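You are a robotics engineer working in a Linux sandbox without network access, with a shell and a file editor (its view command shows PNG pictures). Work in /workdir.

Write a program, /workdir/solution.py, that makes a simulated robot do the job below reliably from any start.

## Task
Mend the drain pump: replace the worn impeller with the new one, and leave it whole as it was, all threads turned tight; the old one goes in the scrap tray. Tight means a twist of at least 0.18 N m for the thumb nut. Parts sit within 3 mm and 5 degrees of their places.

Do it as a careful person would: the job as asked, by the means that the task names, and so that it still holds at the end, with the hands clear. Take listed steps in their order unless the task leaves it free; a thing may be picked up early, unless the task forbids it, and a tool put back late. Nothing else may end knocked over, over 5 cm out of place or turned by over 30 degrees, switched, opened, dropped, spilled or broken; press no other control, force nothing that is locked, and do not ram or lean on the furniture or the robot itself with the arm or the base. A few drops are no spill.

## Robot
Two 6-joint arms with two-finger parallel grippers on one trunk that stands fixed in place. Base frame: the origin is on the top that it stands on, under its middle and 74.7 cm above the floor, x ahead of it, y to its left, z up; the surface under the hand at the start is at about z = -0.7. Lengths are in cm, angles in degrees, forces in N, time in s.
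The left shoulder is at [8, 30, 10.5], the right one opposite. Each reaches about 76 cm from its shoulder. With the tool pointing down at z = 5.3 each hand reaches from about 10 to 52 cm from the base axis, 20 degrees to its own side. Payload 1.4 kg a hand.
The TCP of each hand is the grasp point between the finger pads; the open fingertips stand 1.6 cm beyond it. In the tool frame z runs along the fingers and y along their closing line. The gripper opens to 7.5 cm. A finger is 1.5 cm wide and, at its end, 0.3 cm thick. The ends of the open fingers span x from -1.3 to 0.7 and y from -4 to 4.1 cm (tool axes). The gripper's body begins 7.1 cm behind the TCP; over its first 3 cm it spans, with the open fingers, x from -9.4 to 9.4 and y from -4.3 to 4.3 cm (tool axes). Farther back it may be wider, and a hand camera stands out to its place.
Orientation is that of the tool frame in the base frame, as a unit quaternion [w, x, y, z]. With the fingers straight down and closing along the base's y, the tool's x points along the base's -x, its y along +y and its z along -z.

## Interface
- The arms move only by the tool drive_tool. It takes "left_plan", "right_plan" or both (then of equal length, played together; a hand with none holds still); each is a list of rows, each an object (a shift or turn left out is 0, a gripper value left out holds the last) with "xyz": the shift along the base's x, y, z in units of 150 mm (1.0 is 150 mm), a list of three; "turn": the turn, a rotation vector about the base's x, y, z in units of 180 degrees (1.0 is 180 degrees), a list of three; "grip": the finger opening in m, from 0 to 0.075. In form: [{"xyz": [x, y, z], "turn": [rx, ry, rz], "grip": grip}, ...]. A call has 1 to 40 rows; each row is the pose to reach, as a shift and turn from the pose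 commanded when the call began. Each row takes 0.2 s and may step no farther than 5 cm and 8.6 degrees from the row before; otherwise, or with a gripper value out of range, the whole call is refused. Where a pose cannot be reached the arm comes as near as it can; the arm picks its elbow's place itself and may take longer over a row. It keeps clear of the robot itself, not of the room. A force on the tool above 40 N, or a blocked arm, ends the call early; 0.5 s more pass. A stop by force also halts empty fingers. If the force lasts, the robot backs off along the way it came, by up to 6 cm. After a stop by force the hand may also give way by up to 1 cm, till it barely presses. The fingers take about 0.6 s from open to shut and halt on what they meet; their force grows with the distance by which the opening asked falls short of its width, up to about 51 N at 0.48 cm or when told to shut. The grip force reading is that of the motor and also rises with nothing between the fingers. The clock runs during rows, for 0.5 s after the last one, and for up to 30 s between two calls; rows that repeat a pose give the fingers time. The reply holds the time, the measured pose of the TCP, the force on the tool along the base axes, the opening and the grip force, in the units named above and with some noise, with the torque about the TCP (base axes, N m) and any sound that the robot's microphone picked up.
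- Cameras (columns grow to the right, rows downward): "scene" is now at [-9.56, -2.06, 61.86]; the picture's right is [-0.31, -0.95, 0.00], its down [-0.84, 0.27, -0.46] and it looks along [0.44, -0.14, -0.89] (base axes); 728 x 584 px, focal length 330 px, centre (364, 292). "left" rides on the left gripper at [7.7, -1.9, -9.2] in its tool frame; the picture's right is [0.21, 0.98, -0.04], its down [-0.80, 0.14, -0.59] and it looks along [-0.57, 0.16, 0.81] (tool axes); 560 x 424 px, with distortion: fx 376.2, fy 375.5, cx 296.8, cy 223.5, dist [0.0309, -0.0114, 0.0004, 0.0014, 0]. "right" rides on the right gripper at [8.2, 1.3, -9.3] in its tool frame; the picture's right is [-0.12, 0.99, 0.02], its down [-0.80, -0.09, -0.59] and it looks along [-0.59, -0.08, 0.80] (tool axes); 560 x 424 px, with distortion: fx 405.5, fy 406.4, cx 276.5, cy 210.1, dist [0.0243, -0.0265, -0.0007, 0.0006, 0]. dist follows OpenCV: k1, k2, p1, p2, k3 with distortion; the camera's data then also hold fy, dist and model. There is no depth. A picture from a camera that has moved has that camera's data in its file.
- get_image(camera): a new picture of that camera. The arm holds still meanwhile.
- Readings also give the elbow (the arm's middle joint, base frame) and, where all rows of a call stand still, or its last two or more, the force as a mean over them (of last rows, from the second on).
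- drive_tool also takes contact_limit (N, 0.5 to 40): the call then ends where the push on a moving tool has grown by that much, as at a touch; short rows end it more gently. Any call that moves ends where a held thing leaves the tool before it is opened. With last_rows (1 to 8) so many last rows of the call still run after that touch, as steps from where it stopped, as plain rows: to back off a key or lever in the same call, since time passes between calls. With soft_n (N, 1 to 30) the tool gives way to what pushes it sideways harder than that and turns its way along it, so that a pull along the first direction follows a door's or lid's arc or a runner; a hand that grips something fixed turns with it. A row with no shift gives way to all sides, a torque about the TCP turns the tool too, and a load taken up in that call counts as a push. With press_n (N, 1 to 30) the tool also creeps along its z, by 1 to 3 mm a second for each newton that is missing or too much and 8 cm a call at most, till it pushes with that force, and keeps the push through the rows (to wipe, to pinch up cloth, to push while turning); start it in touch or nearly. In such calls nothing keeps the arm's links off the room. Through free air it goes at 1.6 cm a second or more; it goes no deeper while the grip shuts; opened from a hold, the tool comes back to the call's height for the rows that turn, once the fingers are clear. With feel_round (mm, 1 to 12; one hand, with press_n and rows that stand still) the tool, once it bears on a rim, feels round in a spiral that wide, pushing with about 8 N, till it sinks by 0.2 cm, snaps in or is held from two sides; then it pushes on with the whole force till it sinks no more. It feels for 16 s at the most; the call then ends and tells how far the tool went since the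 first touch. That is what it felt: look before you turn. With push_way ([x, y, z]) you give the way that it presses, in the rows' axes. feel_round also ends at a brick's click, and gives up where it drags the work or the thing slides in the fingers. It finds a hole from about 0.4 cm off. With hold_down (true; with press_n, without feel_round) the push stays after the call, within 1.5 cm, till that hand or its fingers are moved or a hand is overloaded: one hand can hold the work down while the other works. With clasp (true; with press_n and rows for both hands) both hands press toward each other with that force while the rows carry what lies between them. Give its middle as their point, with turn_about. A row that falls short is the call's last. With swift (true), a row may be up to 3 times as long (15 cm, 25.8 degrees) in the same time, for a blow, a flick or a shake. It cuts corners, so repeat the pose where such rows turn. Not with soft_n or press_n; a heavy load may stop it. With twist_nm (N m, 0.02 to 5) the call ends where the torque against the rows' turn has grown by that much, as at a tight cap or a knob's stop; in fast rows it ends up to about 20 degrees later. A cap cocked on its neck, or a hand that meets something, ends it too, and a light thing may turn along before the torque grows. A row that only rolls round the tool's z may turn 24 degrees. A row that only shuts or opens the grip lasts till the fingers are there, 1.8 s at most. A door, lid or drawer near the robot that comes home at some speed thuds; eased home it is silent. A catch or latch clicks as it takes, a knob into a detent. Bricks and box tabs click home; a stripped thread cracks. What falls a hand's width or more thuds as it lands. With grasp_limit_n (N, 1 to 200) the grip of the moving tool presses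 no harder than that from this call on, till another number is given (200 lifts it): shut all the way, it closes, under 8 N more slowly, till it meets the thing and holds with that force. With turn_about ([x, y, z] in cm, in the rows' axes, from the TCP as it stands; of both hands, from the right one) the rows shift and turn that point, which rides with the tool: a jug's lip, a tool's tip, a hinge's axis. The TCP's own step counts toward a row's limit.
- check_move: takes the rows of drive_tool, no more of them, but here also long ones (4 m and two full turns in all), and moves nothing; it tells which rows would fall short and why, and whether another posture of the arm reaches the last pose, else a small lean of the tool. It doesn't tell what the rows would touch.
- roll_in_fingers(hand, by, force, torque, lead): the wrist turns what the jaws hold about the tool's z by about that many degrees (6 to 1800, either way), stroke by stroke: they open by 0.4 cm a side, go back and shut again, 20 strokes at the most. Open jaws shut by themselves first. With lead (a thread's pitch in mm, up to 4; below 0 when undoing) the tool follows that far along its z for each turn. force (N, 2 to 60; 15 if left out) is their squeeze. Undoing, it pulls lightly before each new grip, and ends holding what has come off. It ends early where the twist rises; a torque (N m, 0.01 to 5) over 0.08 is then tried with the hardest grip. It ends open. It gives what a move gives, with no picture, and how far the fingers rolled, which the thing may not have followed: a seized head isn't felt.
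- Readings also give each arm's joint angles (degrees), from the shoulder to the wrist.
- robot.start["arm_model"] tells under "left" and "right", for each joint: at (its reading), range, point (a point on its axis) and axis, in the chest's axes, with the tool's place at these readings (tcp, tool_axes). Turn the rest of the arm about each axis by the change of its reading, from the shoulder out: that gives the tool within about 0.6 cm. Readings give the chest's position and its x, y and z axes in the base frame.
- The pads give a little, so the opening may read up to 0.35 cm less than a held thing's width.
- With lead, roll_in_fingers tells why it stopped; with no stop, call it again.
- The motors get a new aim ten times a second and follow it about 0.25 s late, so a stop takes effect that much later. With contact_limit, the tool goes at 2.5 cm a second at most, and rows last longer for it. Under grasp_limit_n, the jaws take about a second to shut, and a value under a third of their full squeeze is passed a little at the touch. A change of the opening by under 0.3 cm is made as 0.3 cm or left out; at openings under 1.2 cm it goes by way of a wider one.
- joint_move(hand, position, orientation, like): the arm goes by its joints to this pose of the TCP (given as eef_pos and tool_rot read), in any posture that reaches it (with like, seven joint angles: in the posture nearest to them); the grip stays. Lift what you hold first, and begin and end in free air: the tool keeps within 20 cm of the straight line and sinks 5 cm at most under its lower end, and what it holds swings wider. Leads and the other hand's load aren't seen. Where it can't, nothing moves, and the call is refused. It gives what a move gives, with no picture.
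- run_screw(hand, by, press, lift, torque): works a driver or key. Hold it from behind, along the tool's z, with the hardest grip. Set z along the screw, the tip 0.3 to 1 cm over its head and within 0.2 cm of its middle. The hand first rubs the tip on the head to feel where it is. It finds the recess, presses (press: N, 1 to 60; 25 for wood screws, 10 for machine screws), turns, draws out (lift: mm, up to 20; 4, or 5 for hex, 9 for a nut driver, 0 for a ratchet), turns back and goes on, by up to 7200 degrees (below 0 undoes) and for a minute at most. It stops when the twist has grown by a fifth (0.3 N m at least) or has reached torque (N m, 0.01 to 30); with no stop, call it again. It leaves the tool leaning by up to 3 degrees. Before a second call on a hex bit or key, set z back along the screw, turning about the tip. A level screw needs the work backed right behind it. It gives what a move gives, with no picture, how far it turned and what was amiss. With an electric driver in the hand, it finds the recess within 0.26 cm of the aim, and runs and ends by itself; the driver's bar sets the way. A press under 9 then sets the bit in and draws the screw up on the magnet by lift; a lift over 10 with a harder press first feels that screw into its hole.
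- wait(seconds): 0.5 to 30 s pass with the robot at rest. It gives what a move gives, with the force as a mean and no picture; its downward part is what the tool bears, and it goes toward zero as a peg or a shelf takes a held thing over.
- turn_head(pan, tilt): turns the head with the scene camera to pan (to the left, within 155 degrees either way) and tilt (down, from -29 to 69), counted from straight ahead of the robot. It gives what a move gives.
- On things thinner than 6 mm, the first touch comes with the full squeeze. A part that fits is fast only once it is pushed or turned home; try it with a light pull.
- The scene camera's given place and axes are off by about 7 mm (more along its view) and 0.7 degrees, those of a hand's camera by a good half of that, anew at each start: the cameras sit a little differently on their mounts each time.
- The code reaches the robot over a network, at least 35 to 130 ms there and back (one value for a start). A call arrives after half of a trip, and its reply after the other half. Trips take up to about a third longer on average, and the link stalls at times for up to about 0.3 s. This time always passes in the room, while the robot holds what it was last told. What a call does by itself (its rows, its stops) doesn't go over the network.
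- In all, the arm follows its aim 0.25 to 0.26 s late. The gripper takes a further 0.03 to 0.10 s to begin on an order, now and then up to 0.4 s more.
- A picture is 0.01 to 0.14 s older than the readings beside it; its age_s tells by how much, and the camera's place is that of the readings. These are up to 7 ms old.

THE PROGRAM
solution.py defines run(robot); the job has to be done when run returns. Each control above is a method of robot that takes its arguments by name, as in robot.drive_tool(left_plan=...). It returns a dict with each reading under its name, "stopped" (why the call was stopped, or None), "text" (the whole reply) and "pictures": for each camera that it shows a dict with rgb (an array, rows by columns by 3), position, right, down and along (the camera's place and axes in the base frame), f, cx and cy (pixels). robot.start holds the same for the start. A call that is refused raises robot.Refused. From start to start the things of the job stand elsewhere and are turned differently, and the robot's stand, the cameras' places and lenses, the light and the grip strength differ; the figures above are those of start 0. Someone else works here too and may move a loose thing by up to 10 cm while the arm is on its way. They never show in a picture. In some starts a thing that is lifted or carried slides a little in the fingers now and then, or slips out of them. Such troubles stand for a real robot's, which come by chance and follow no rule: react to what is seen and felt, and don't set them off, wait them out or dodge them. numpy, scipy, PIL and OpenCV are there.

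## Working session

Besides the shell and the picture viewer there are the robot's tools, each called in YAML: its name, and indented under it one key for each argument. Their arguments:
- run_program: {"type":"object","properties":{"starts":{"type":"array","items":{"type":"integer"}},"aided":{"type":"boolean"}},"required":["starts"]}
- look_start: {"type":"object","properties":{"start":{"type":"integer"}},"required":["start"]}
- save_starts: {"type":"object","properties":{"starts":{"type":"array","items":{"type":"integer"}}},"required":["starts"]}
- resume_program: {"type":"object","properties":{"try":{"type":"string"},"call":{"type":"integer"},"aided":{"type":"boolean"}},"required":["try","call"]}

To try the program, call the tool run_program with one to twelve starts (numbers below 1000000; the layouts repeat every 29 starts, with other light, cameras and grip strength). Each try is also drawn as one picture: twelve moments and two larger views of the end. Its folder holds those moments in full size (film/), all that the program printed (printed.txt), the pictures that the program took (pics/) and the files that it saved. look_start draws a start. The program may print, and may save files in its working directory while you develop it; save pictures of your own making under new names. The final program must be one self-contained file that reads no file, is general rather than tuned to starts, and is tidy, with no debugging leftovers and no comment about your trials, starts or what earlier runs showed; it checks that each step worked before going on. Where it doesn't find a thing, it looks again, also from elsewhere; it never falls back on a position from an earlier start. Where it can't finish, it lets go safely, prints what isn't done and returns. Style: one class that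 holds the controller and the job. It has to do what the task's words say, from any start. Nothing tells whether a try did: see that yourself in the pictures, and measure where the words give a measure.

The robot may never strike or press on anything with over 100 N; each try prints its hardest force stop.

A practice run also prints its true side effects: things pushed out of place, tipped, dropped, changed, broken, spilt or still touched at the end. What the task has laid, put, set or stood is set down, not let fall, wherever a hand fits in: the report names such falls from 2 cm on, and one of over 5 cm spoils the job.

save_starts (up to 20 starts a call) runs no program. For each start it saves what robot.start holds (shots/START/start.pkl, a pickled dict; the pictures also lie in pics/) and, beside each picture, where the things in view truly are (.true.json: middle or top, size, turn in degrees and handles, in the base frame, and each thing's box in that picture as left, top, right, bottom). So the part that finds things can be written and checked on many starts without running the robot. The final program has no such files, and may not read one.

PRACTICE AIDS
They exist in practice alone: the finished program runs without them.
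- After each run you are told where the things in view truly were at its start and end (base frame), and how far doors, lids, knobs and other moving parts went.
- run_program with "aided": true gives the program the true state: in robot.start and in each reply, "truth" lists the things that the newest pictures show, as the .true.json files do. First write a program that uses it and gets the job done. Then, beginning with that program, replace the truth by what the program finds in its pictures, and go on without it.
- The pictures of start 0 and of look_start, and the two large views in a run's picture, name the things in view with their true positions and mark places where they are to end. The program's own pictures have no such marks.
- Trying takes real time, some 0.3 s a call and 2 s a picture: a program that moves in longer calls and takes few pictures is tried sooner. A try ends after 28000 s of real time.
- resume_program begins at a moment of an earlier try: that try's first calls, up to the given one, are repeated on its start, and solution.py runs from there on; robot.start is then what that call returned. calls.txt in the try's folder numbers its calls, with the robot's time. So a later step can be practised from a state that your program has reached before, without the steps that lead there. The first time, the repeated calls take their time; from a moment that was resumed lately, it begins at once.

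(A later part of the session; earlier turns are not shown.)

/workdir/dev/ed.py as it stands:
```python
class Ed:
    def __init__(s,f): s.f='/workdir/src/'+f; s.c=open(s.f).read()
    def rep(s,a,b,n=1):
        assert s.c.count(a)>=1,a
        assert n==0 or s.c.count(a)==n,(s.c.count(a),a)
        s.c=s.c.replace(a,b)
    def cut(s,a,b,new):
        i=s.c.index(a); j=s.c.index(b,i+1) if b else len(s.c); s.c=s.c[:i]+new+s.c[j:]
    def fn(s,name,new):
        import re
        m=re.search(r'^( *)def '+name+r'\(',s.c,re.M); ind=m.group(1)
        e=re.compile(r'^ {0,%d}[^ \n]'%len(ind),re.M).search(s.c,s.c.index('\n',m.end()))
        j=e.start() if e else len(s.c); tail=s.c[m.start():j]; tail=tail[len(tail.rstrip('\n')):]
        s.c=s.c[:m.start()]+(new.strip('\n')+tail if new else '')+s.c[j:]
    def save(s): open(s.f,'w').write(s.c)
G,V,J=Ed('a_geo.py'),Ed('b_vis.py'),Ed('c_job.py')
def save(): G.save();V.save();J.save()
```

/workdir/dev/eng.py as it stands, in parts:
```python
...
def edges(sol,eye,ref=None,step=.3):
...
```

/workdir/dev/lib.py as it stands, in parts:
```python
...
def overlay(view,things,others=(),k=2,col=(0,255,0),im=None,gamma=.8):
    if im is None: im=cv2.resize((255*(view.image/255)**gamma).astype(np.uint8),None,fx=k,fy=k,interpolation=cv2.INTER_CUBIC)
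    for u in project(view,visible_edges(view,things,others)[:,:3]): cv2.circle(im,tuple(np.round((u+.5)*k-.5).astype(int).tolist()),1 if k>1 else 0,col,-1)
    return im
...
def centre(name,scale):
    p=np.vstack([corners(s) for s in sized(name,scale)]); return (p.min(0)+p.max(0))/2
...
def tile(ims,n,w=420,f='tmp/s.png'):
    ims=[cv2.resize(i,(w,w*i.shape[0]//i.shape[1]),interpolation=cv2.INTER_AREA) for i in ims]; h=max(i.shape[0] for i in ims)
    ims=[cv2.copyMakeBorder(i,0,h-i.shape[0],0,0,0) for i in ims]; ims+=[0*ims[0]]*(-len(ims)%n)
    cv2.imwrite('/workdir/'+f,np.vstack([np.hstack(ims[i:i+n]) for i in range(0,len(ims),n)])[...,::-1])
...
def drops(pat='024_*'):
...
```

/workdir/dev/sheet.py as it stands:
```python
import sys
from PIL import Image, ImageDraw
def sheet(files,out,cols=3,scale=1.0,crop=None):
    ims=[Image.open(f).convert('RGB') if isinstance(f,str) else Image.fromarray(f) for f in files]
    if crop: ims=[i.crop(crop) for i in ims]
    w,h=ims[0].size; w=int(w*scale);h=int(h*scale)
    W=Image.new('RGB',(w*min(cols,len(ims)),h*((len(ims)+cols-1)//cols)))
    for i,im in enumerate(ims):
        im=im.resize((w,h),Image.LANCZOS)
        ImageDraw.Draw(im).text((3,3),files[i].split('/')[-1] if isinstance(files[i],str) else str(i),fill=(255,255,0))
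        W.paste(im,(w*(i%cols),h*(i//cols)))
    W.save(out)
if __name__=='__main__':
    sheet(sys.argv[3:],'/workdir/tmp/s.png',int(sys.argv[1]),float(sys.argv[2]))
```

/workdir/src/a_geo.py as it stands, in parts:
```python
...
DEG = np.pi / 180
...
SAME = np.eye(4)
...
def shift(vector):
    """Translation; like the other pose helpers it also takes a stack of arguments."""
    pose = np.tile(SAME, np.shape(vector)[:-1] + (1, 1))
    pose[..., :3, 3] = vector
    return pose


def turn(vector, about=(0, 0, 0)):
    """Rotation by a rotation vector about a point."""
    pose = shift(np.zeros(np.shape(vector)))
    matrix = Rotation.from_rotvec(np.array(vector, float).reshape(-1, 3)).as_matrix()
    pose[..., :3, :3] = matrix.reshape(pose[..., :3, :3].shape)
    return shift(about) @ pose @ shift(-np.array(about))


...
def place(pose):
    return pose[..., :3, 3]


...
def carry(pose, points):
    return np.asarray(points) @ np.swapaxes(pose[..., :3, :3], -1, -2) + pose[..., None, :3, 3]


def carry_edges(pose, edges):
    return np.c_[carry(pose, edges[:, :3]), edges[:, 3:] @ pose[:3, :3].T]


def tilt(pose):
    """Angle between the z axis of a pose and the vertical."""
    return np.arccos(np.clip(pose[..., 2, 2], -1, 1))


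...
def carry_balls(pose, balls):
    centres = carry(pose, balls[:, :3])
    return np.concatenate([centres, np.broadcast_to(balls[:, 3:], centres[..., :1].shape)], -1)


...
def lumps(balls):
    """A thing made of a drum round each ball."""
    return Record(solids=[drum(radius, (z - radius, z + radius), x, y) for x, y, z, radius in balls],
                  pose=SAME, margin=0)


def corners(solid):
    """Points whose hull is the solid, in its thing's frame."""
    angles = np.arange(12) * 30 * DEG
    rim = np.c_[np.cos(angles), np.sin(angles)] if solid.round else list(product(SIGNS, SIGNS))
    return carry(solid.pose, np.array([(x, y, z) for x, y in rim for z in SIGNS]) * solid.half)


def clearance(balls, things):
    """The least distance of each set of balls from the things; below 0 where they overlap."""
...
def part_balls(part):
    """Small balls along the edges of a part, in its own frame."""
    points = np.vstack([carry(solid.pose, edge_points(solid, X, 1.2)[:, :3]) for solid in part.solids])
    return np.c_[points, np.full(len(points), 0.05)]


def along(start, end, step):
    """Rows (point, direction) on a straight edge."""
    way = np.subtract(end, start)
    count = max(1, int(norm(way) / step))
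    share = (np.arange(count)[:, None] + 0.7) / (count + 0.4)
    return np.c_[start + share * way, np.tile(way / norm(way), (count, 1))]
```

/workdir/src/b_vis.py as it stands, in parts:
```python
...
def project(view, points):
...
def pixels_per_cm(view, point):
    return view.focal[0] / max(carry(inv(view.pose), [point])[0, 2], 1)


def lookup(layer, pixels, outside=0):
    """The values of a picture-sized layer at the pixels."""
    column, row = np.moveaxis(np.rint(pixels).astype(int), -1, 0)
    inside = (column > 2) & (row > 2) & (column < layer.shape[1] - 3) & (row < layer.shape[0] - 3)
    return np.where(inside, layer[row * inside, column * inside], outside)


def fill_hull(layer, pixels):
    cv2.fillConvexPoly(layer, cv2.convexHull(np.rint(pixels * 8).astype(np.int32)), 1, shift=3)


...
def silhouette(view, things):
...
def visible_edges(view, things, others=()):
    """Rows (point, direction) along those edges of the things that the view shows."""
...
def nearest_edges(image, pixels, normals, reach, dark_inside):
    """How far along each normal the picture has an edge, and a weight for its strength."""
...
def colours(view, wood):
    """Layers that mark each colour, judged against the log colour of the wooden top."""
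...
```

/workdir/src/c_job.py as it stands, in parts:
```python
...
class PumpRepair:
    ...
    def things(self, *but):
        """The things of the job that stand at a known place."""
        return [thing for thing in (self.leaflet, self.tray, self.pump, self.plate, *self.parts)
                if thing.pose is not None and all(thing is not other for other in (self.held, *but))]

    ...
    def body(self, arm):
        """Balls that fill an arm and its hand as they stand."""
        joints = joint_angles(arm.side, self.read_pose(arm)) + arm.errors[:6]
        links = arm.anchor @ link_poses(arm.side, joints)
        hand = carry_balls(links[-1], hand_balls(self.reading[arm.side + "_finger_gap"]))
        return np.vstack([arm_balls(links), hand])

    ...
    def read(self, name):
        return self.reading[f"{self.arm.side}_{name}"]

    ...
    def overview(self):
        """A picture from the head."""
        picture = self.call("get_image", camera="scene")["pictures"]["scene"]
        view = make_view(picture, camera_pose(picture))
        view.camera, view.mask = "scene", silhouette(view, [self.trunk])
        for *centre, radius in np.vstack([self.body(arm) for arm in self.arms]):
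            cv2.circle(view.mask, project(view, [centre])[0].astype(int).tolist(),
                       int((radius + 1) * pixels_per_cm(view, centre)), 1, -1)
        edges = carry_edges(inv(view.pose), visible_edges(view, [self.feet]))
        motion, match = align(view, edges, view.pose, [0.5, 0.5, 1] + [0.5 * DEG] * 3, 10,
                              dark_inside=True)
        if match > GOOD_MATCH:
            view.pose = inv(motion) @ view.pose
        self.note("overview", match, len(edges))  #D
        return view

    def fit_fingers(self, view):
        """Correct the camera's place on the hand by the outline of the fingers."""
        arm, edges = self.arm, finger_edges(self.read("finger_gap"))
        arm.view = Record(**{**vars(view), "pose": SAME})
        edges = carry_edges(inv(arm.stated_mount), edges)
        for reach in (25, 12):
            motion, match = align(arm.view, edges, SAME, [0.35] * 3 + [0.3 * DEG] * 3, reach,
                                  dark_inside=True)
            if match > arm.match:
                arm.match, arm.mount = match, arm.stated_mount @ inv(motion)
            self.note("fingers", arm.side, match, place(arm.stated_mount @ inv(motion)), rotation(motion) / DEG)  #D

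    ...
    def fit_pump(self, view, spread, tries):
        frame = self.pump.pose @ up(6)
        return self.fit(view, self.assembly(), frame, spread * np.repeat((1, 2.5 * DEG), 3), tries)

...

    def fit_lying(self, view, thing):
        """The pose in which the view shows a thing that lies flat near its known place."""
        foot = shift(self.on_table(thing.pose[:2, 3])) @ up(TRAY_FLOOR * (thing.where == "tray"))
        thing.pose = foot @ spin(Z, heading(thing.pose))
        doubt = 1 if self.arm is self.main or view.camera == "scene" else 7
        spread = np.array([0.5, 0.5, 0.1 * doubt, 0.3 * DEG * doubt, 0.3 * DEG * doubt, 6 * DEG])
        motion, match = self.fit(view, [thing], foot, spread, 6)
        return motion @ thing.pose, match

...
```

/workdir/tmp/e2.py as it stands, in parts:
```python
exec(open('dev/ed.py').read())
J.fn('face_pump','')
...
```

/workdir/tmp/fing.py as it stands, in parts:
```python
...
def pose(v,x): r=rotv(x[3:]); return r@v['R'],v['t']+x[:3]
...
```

View /workdir/tmp/s.png

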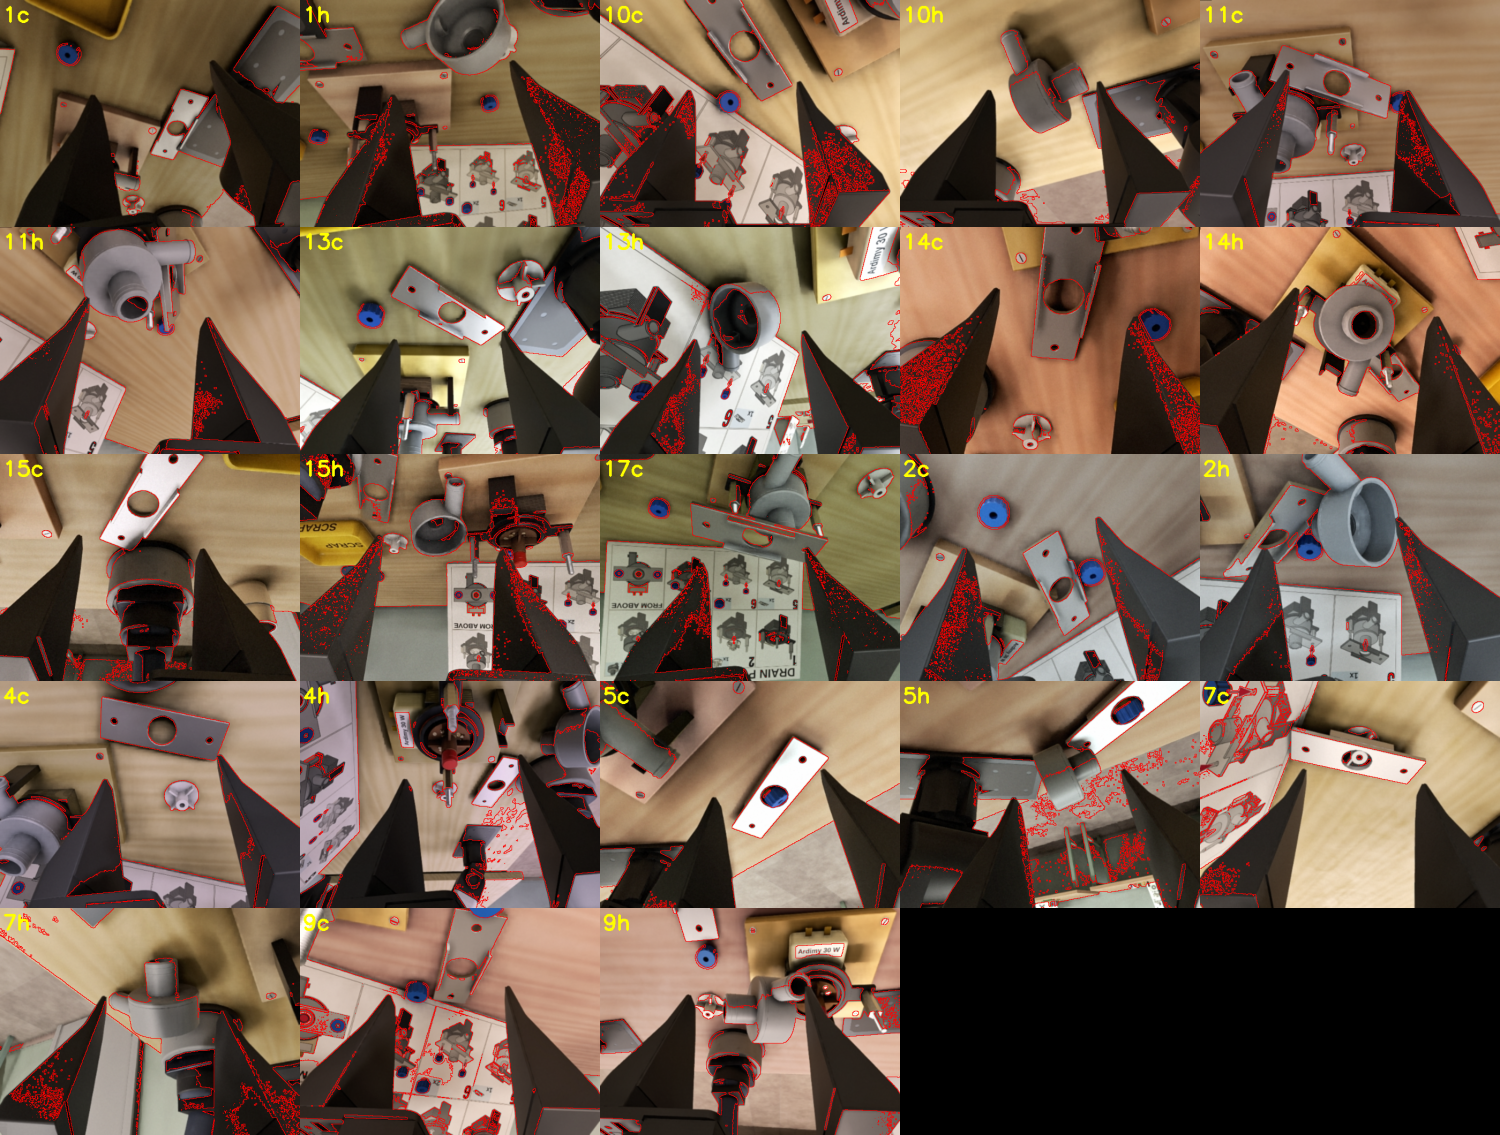

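```bash
cd /workdir && cat > tmp/e3.py <<'E'
exec(open('dev/ed.py').read())
import re
V.fn('align','''
def edge_misfit(view, edges, frame, state, reach, dark_inside):
    """Rows (slopes by the state, offset, weight) of the model's edges against the picture's."""
    motion = shift(state[:3]) @ turn(state[3:])
    points = carry(motion, edges[:, :3])
    pixels = project(view, carry(frame, points))
    flow = np.stack([project(view, carry(frame, points + 0.01 * axis)) - pixels for axis in (X, Y, Z)], 1)
    tangents = np.einsum("nk,nkp->np", edges[:, 3:] @ motion[:3, :3].T, flow)
    normals = tangents[:, ::-1] * (-1, 1) / (norm(tangents, axis=1)[:, None] + 1e-12)
    offset, weight = nearest_edges(view.image, pixels, normals, reach, dark_inside)
    pull = np.einsum("nkp,np->nk", flow, normals) / 0.01
    return np.c_[pull, np.cross(points - state[:3], pull), offset, weight]


def align(sights, frame, spread, reach, guess=np.zeros(6), dark_inside=False):
    """The motion that lays model edges on the pictures' edges, and the share that match.

    sights are pairs of a view and the edges that it shows, given in frame; spread is the size
    to be expected of the shift along and the turn about frame's axes; reach is how many
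    pixels off the edges may lie at first.
    """
    sights = [(view, edges) for view, edges in sights if len(edges) >= 12]
    if not sights:
        return SAME, 0.0
    state, stiffness = np.array(guess, float), np.diag(1 / np.square(spread))
    for width in [*np.geomspace(reach, 1.5, 2 + int(2.2 * np.log(reach / 1.5))), 1.5]:
        rows = np.vstack([edge_misfit(*sight, frame, state, width, dark_inside) for sight in sights])
        slopes, offset, weight, change = rows[:, :6], rows[:, 6], rows[:, 7], np.zeros(6)
        for tolerance in np.array([0.8, 0.8, 0.4, 0.4, 0.4]) * width:
            trust = slopes.T * weight / (1 + ((slopes @ change - offset) / tolerance) ** 2)
            trust /= width ** 2
            change = np.linalg.solve(trust @ slopes + stiffness, trust @ offset - stiffness @ state)
        state += change
    match = np.mean(weight * np.exp(-0.5 * (slopes @ change - offset) ** 2))
    return frame @ shift(state[:3]) @ turn(state[3:]) @ inv(frame), match
''')
J.rep('align(view, edges, view.pose,','align([(view, edges)], view.pose,')
J.rep('align(arm.view, edges, SAME,','align([(arm.view, edges)], SAME,')
J.fn('fit','''
    def fit(self, views, things, frame, spread, tries=1):
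        """The motion that takes the things to where the views show them, and its match."""
        others = [thing for thing in (*self.things(self.leaflet), self.held)
                  if thing and all(thing is not own for own in things)]

        def sights(motion):
            moved = [Record(solids=thing.solids, pose=motion @ thing.pose) for thing in things]
            return [(view, carry_edges(inv(motion @ frame), visible_edges(view, moved, others)))
                    for view in views]

        reach = np.clip(max(spread[:3]) * pixels_per_cm(views[0], place(frame)), 2, 10)
        first, best = sights(SAME), (SAME, -1)
        for attempt in range(tries):
            guess = self.random.normal(size=6) * spread * (attempt > 1)
            found = align(first, frame, spread, min(reach, 3) if attempt == 1 else reach, guess)
            best = max(best, found, key=lambda fit: fit[1])
            if best[1] > 0.66 and attempt:
                break
        motion, match = align(sights(best[0]), best[0] @ frame, spread, 2)
        self.trace(views[0], things, motion @ best[0], others, match, len(first[0][1]))  #D
        return motion @ best[0], match
''')
J.c=J.c.replace('self.fit(view, ','self.fit([view], ')
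G.rep('''def along(start''','''def inner_points(part, random):
    """Points spread through a part, most of them near its surface, in its own frame."""
    points = []
    for solid in part.solids:
        unit = np.cbrt(random.uniform(-1, 1, (int(12 * np.prod(solid.half) ** 0.4 + 0.99), 3)))
        if solid.round:
            unit[:, :2] /= np.maximum(norm(unit[:, :2], axis=1, keepdims=True), 1)
        points.append(carry(solid.pose, 0.9 * unit * solid.half))
    return np.vstack(points)


def along(start''')
J.rep('''    def fit_lying(self''','''    def clues(self, view, thing):
        """A layer that tells how much each pixel speaks for the thing being there, from -1 to 1."""
        robot = [self.trunk, self.feet, *(lumps(self.body(arm)[:11]) for arm in self.arms)]
        others = self.things(thing, self.tray, self.plate) + [self.held] * bool(self.held)
        weight = 1 - 0.7 * silhouette(view, others + robot)
        return np.where(view.mask, 0, np.where(self.colours(view)[thing.colour], weight, -weight))

    def seek_fallen(self, views, thing, spots):
        """Search several pictures for a thing that lies anyhow near the spots; sets its pose."""
        points = np.vstack([inner_points(thing, self.random) for _ in range(3)])
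        middle = shift(points.mean(0))

        def merit(poses):
            return support(views, carry(poses @ inv(middle), points)).mean(-1)

        poses = shift(self.random.choice(spots, 4000)) @ turn(self.random.normal(0, 1.6, (4000, 3)))
        poses = poses[np.argsort(-merit(poses))[:30]]
        for size in np.geomspace(1.2, 0.1, 20):
            steps = self.random.normal(size=(30, 30, 6)) * np.linspace(0, size, 30)[:, None]
            poses = poses[:, None] @ shift(steps[..., :3]) @ turn(0.4 * steps[..., 3:])
            poses = poses[range(30), merit(poses).argmax(1)]
        poses = poses[np.argsort(-merit(poses))[:8]]
        self.dbg=poses@inv(middle),merit(poses)
        fits = []
        for thing.pose in poses @ inv(middle):
            motion, match = self.fit(views, [thing], thing.pose @ middle, np.repeat((0.5, 8 * DEG), 3), 3)
            fits.append((match, merit(motion @ thing.pose @ middle), motion @ thing.pose))
        self.fits=fits
        match, _, thing.pose = max(fits, key=lambda fit: fit[0] + 0.1*fit[1])
        return match

    def fit_lying(self''')
V.rep('''def fill_hull''','''def support(views, points):
    """How much the clues of all views speak for a thing at the points."""
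    return sum(lookup(view.clues, project(view, points)) for view in views)


def fill_hull''')
save()
E
python tmp/e3.py; cat > tmp/d2.py <<'E'
exec(open('dev/lib.py').read())
ims=[]
for r,j,part,views,T in drops():
    t0=time.time()
    for v in views: j.reading=v.reading; v.clues=cv2.GaussianBlur(j.clues(v,part),(0,0),2)
    views=[v for v in views if v.camera!='scene'][:5]
    m=j.seek_fallen(views,part,T['centre']+j.random.normal(size=(500,3))*2)
    c=carry(part.pose,[centre(part.name,j.scale)])[0]
    print(r[9:],part.name[0],'%.2f'%m,c-T['centre'],int(tilt(part.pose)/DEG),T['tilt'],'%.0fs'%(time.time()-t0),' '.join('%d/%.1f/%.2f'%(tilt(f[2])/DEG,f[1],f[0]) for f in j.fits))
    ims.append(overlay(views[2],[part],j.things(part,j.leaflet),k=2))
tile(ims,5,300)
E
python tmp/d2.py
```

```text
1 c 0.48 [-0.28  0.7  -0.21] 20 0 2s 125/2.0/0.44 32/2.2/0.43 36/2.7/0.40 19/2.5/0.47 18/2.4/0.48 20/2.5/0.48 119/0.5/0.26 65/2.7/0.29
1 h 0.21 [-0.53  2.86 -0.79] 52 105 3s 99/1.5/0.17 124/2.0/0.18 77/1.9/0.17 73/2.1/0.18 113/1.9/0.17 41/1.9/0.19 56/1.8/0.21 52/2.0/0.21
10 c 0.77 [ 0.19 -0.09  0.3 ] 0 0 2s 0/3.1/0.77 0/3.1/0.77 0/3.4/0.77 0/3.1/0.77 158/3.1/0.45 158/3.1/0.45 179/2.7/0.62 179/2.7/0.62
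10 h 0.63 [-2.01 -0.49  0.16] 90 90 3s 149/2.2/0.21 90/2.1/0.64 90/2.2/0.63 90/2.1/0.64 90/2.1/0.64 90/2.0/0.64 93/2.2/0.16 126/2.3/0.14
11 c 0.64 [ 0.05 -0.2   0.21] 58 60 2s 122/2.4/0.30 126/2.5/0.22 60/2.1/0.22 131/2.1/0.23 36/2.3/0.29 129/2.2/0.28 58/2.3/0.64 124/2.4/0.22
11 h 0.62 [1.17 0.14 0.34] 17 17 3s 17/2.3/0.62 17/2.3/0.62 17/2.3/0.62 134/2.2/0.30 134/2.2/0.30 101/2.1/0.26 102/2.1/0.19 93/2.2/0.20
13 c 0.70 [-0.15  0.05  0.16] 0 0 2s 0/2.3/0.70 0/2.3/0.70 0/2.3/0.70 0/2.1/0.70 103/2.4/0.32 102/2.4/0.32 117/2.2/0.40 105/2.3/0.35
13 h 0.51 [-1.29 -0.86  0.27] 123 123 3s 128/2.5/0.42 128/2.5/0.42 128/2.6/0.42 128/2.5/0.42 123/2.6/0.51 167/2.2/0.32 169/2.1/0.33 113/2.3/0.33
14 c 0.67 [0.38 0.1  0.41] 10 10 3s 36/2.6/0.33 12/2.5/0.59 10/2.7/0.67 11/2.7/0.63 27/2.6/0.38 25/2.6/0.39 34/2.4/0.32 64/1.9/0.21
14 h 0.57 [ 1.87 -1.35 -0.31] 26 26 4s 94/1.3/0.25 89/2.2/0.20 97/2.1/0.21 80/2.0/0.20 70/2.3/0.23 91/2.3/0.21 26/2.3/0.57 92/2.1/0.22
15 c 0.44 [ 0.11 -0.19  0.04] 26 0 3s 26/3.6/0.44 17/3.4/0.45 9/3.1/0.48 30/3.1/0.34 32/3.3/0.32 33/3.2/0.39 44/2.7/0.25 146/3.0/0.37
15 h 0.33 [ 1.88 -1.75  1.71] 125 161 3s 106/2.8/0.30 51/2.1/0.30 22/2.6/0.32 102/2.8/0.29 112/2.7/0.27 110/2.7/0.26 112/2.7/0.30 125/2.7/0.33
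17 c 0.36 [0.47 0.13 0.73] 18 11 3s 18/2.6/0.36 22/2.7/0.33 22/2.7/0.32 23/2.9/0.33 35/2.8/0.33 23/2.8/0.33 45/2.5/0.27 47/1.9/0.27
2 c 0.63 [ 0.54  0.28 -0.18] 27 28 2s 31/1.9/0.54 27/1.7/0.63 30/1.9/0.56 30/1.8/0.58 37/1.9/0.43 35/2.0/0.43 34/2.0/0.45 140/1.9/0.42
2 h 0.50 [ 0.88  1.76 -1.82] 121 123 3s 121/4.1/0.44 106/4.0/0.16 110/4.0/0.21 13/4.1/0.17 10/4.1/0.17 102/4.1/0.19 102/4.2/0.19 121/3.9/0.50
4 c 0.43 [-0.08  0.04  0.7 ] 19 177 2s 19/3.9/0.43 19/3.9/0.43 19/3.9/0.43 157/3.9/0.41 19/3.6/0.43 147/3.4/0.27 19/3.6/0.43 138/3.4/0.30
4 h 0.22 [-13.07   0.27   2.22] 136 0 3s 136/1.1/0.22 53/0.9/0.18 51/1.0/0.16 48/0.8/0.17 113/0.9/0.20 30/0.7/0.16 114/0.7/0.25 55/0.5/0.17
5 c 0.35 [-0.62 -0.18 -0.47] 57 180 3s 57/3.6/0.35 118/3.6/0.29 43/3.4/0.34 102/3.5/0.25 68/3.7/0.26 110/3.0/0.25 108/3.6/0.25 54/3.6/0.34
5 h 0.67 [-0.18 -0.05  0.29] 101 102 3s 118/2.3/0.24 134/2.0/0.22 114/2.2/0.22 117/2.3/0.21 101/2.3/0.66 124/2.4/0.23 125/2.4/0.21 101/2.3/0.67
7 c 0.29 [0.01 0.37 0.68] 100 162 2s 118/2.7/0.28 111/3.3/0.27 100/3.3/0.29 100/3.3/0.29 100/3.3/0.29 72/3.2/0.24 83/2.9/0.24 79/3.1/0.28
7 h 0.59 [ 1.71 -1.08  0.71] 122 123 3s 122/2.6/0.60 122/2.6/0.59 122/2.7/0.59 116/2.5/0.35 101/2.7/0.23 122/2.7/0.32 74/2.6/0.19 108/2.6/0.23
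9 c 0.22 [-5.15  2.41 -2.83] 55 0 2s 62/2.1/0.19 55/2.9/0.18 55/2.7/0.22 51/0.7/0.20 127/2.7/0.22 112/1.7/0.22 123/2.6/0.20 64/2.6/0.19
9 h 0.51 [-0.34  0.19  0.81] 75 75 4s 75/2.1/0.51 75/2.1/0.50 75/2.1/0.50 75/2.1/0.51 75/2.1/0.50 106/2.1/0.21 114/2.1/0.22 86/2.1/0.28
```

```bash
cd /workdir && cat > tmp/e4.py <<'E'
exec(open('dev/ed.py').read())
J.fn('seek_fallen','''
    def seek_fallen(self, views, thing, spots):
        """Search several pictures for a thing that lies anyhow near the spots; sets its pose."""
        points = np.vstack([inner_points(thing, self.random) for _ in range(2)])
        middle, balls = shift(points.mean(0)), part_balls(thing)[::3]
        others = [self.table, self.trunk, *self.things(thing, self.leaflet)]

        def merit(poses):
            return (support(views, carry(poses, points)).mean(-1) / len(views)
                    - 0.3 * np.maximum(abs(clearance(carry_balls(poses, balls), others)) - 0.2, 0))

        def shaken(poses, sizes):
            steps = self.random.normal(size=(len(poses), len(sizes), 6)) * sizes[:, None]
            return poses[:, None] @ middle @ shift(steps[..., :3]) @ turn(0.4 * steps[..., 3:]) @ inv(middle)

        poses = shaken(shift(spots) @ inv(middle), np.zeros(8)).reshape(-1, 4, 4)
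        poses = poses @ turn(self.random.normal(0, 1.6, (len(poses), 3)), place(middle))
        poses = poses[np.argsort(-merit(poses))[:60]]
        for size in np.geomspace(1.5, 0.2, 20):
            poses = shaken(poses, np.linspace(0, size, 25))
            poses = poses[range(60), merit(poses).argmax(1)]
        poses, fits = poses[np.argsort(-merit(poses))[:24]], []
        for _ in range(3):
            for thing.pose in poses:
                motion, match = self.fit(views, [thing], thing.pose @ middle, np.repeat((0.7, 10 * DEG), 3))
                fits.append((match, motion @ thing.pose))
            fits.sort(key=lambda fit: -fit[0])
            self.fits.append(fits[0])
            poses = shaken(np.array([pose for _, pose in fits[:3]]), np.linspace(0, 0.5, 4)).reshape(-1, 4, 4)
        match, thing.pose = fits[0]
        self.fits += fits[1:5]
        return match
''')
save()
E
python tmp/e4.py; cat > tmp/d2.py <<'E'
exec(open('dev/lib.py').read())
ims=[]; k=int(sys.argv[1])
for i,(r,j,part,views,T) in enumerate(drops()):
    if i%2!=k: continue
    t0=time.time(); j.fits=[]
    for v in views: j.reading=v.reading; v.clues=cv2.GaussianBlur(j.clues(v,part),(0,0),2)
    views=[v for v in views if v.camera!='scene'][1:]
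    m=j.seek_fallen(views,part,T['centre']+j.random.normal(size=(500,3))*2)
    p=carry(part.pose,np.vstack([corners(s) for s in part.solids])); c=(p.min(0)+p.max(0))/2
    print(r[9:],part.name[0],'%.2f'%m,c-T['centre'],int(tilt(part.pose)/DEG),T['tilt'],'%.0fs'%(time.time()-t0),' '.join('%d/%.2f'%(tilt(f[1])/DEG,f[0]) for f in j.fits))
    pickle.dump(part.pose,open(f'tmp/fall_{i}.pkl','wb'))
E
export OMP_NUM_THREADS=1 OPENBLAS_NUM_THREADS=1; python tmp/d2.py 0 > tmp/o0 & python tmp/d2.py 1 > tmp/o1; wait; cat tmp/o0 tmp/o1
```

```text
1 c 0.70 [-0.29  0.66  0.35] 0 0 9s 0/0.69 0/0.70 0/0.70 0/0.70 0/0.70 0/0.70 0/0.70
10 c 0.79 [ 0.19 -0.1   0.29] 0 0 10s 0/0.79 0/0.79 0/0.79 0/0.79 0/0.79 0/0.79 0/0.79
11 c 0.69 [ 0.29 -0.39  0.28] 59 60 11s 59/0.69 59/0.69 59/0.69 59/0.69 59/0.69 59/0.69 59/0.69
13 c 0.68 [-0.13  0.08  0.13] 0 0 10s 0/0.68 0/0.68 0/0.68 0/0.68 0/0.68 0/0.68 0/0.68
14 c 0.66 [ 0.31  0.03 -0.03] 10 10 11s 10/0.66 10/0.66 10/0.66 11/0.66 11/0.66 11/0.66 11/0.66
15 c 0.56 [ 0.08 -0.23  0.29] 0 0 11s 0/0.55 0/0.56 0/0.56 0/0.56 0/0.56 0/0.56 0/0.56
17 c 0.74 [0.3  0.14 0.21] 10 11 11s 10/0.51 10/0.74 10/0.74 10/0.74 10/0.74 10/0.74 10/0.74
2 h 0.60 [-0.43  1.89  0.49] 123 123 10s 123/0.59 123/0.60 123/0.60 123/0.60 123/0.60 123/0.60 123/0.60
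4 h 0.39 [ 1.92 -0.68 -3.98] 30 0 8s 35/0.38 36/0.39 30/0.39 36/0.39 36/0.39 37/0.39 36/0.39
5 h 0.65 [-0.72  1.07  0.75] 101 102 9s 101/0.65 101/0.65 101/0.65 101/0.65 101/0.65 101/0.65 101/0.65
7 h 0.60 [-1.14 -0.71  2.08] 122 123 8s 122/0.60 122/0.60 122/0.60 122/0.60 122/0.60 122/0.60 122/0.60
9 h 0.48 [-1.02 -0.1   0.02] 76 75 9s 76/0.46 76/0.47 76/0.48 76/0.47 76/0.47 76/0.47 76/0.47
1 h 0.61 [-1.79  0.18  1.02] 104 105 10s 105/0.28 104/0.61 104/0.61 104/0.61 104/0.61 104/0.61 104/0.61
10 h 0.59 [-2.79 -0.12  1.31] 90 90 10s 90/0.59 90/0.59 90/0.59 90/0.59 90/0.58 90/0.58 90/0.58
11 h 0.70 [ 0.08 -1.31  0.18] 17 17 10s 17/0.70 17/0.70 17/0.70 17/0.70 17/0.70 17/0.70 17/0.70
13 h 0.68 [ 0.43 -0.55  0.12] 123 123 9s 123/0.68 123/0.68 123/0.68 123/0.68 123/0.68 123/0.68 123/0.68
14 h 0.67 [-0.06 -0.07 -0.85] 26 26 11s 26/0.67 26/0.67 26/0.67 26/0.67 26/0.67 26/0.67 26/0.67
15 h 0.58 [0.12 0.21 0.84] 160 161 10s 160/0.57 160/0.58 160/0.58 160/0.58 160/0.58 160/0.58 160/0.58
2 c 0.65 [ 0.44  0.12 -0.21] 28 28 10s 28/0.65 28/0.65 28/0.65 28/0.64 28/0.64 28/0.64 28/0.64
4 c 0.77 [ 0.05 -0.    0.17] 179 177 9s 179/0.77 179/0.77 179/0.77 179/0.77 179/0.77 179/0.77 179/0.76
5 c 0.72 [-0.19  0.02  0.2 ] 179 180 10s 179/0.72 179/0.72 179/0.72 179/0.72 179/0.72 179/0.72 179/0.72
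7 c 0.46 [-0.03  0.04  0.8 ] 29 162 11s 142/0.40 30/0.45 29/0.46 30/0.45 30/0.45 30/0.45 30/0.45
9 c 0.70 [0.32 0.19 0.42] 0 0 10s 0/0.70 0/0.70 0/0.70 0/0.70 0/0.70 0/0.70 0/0.70
```

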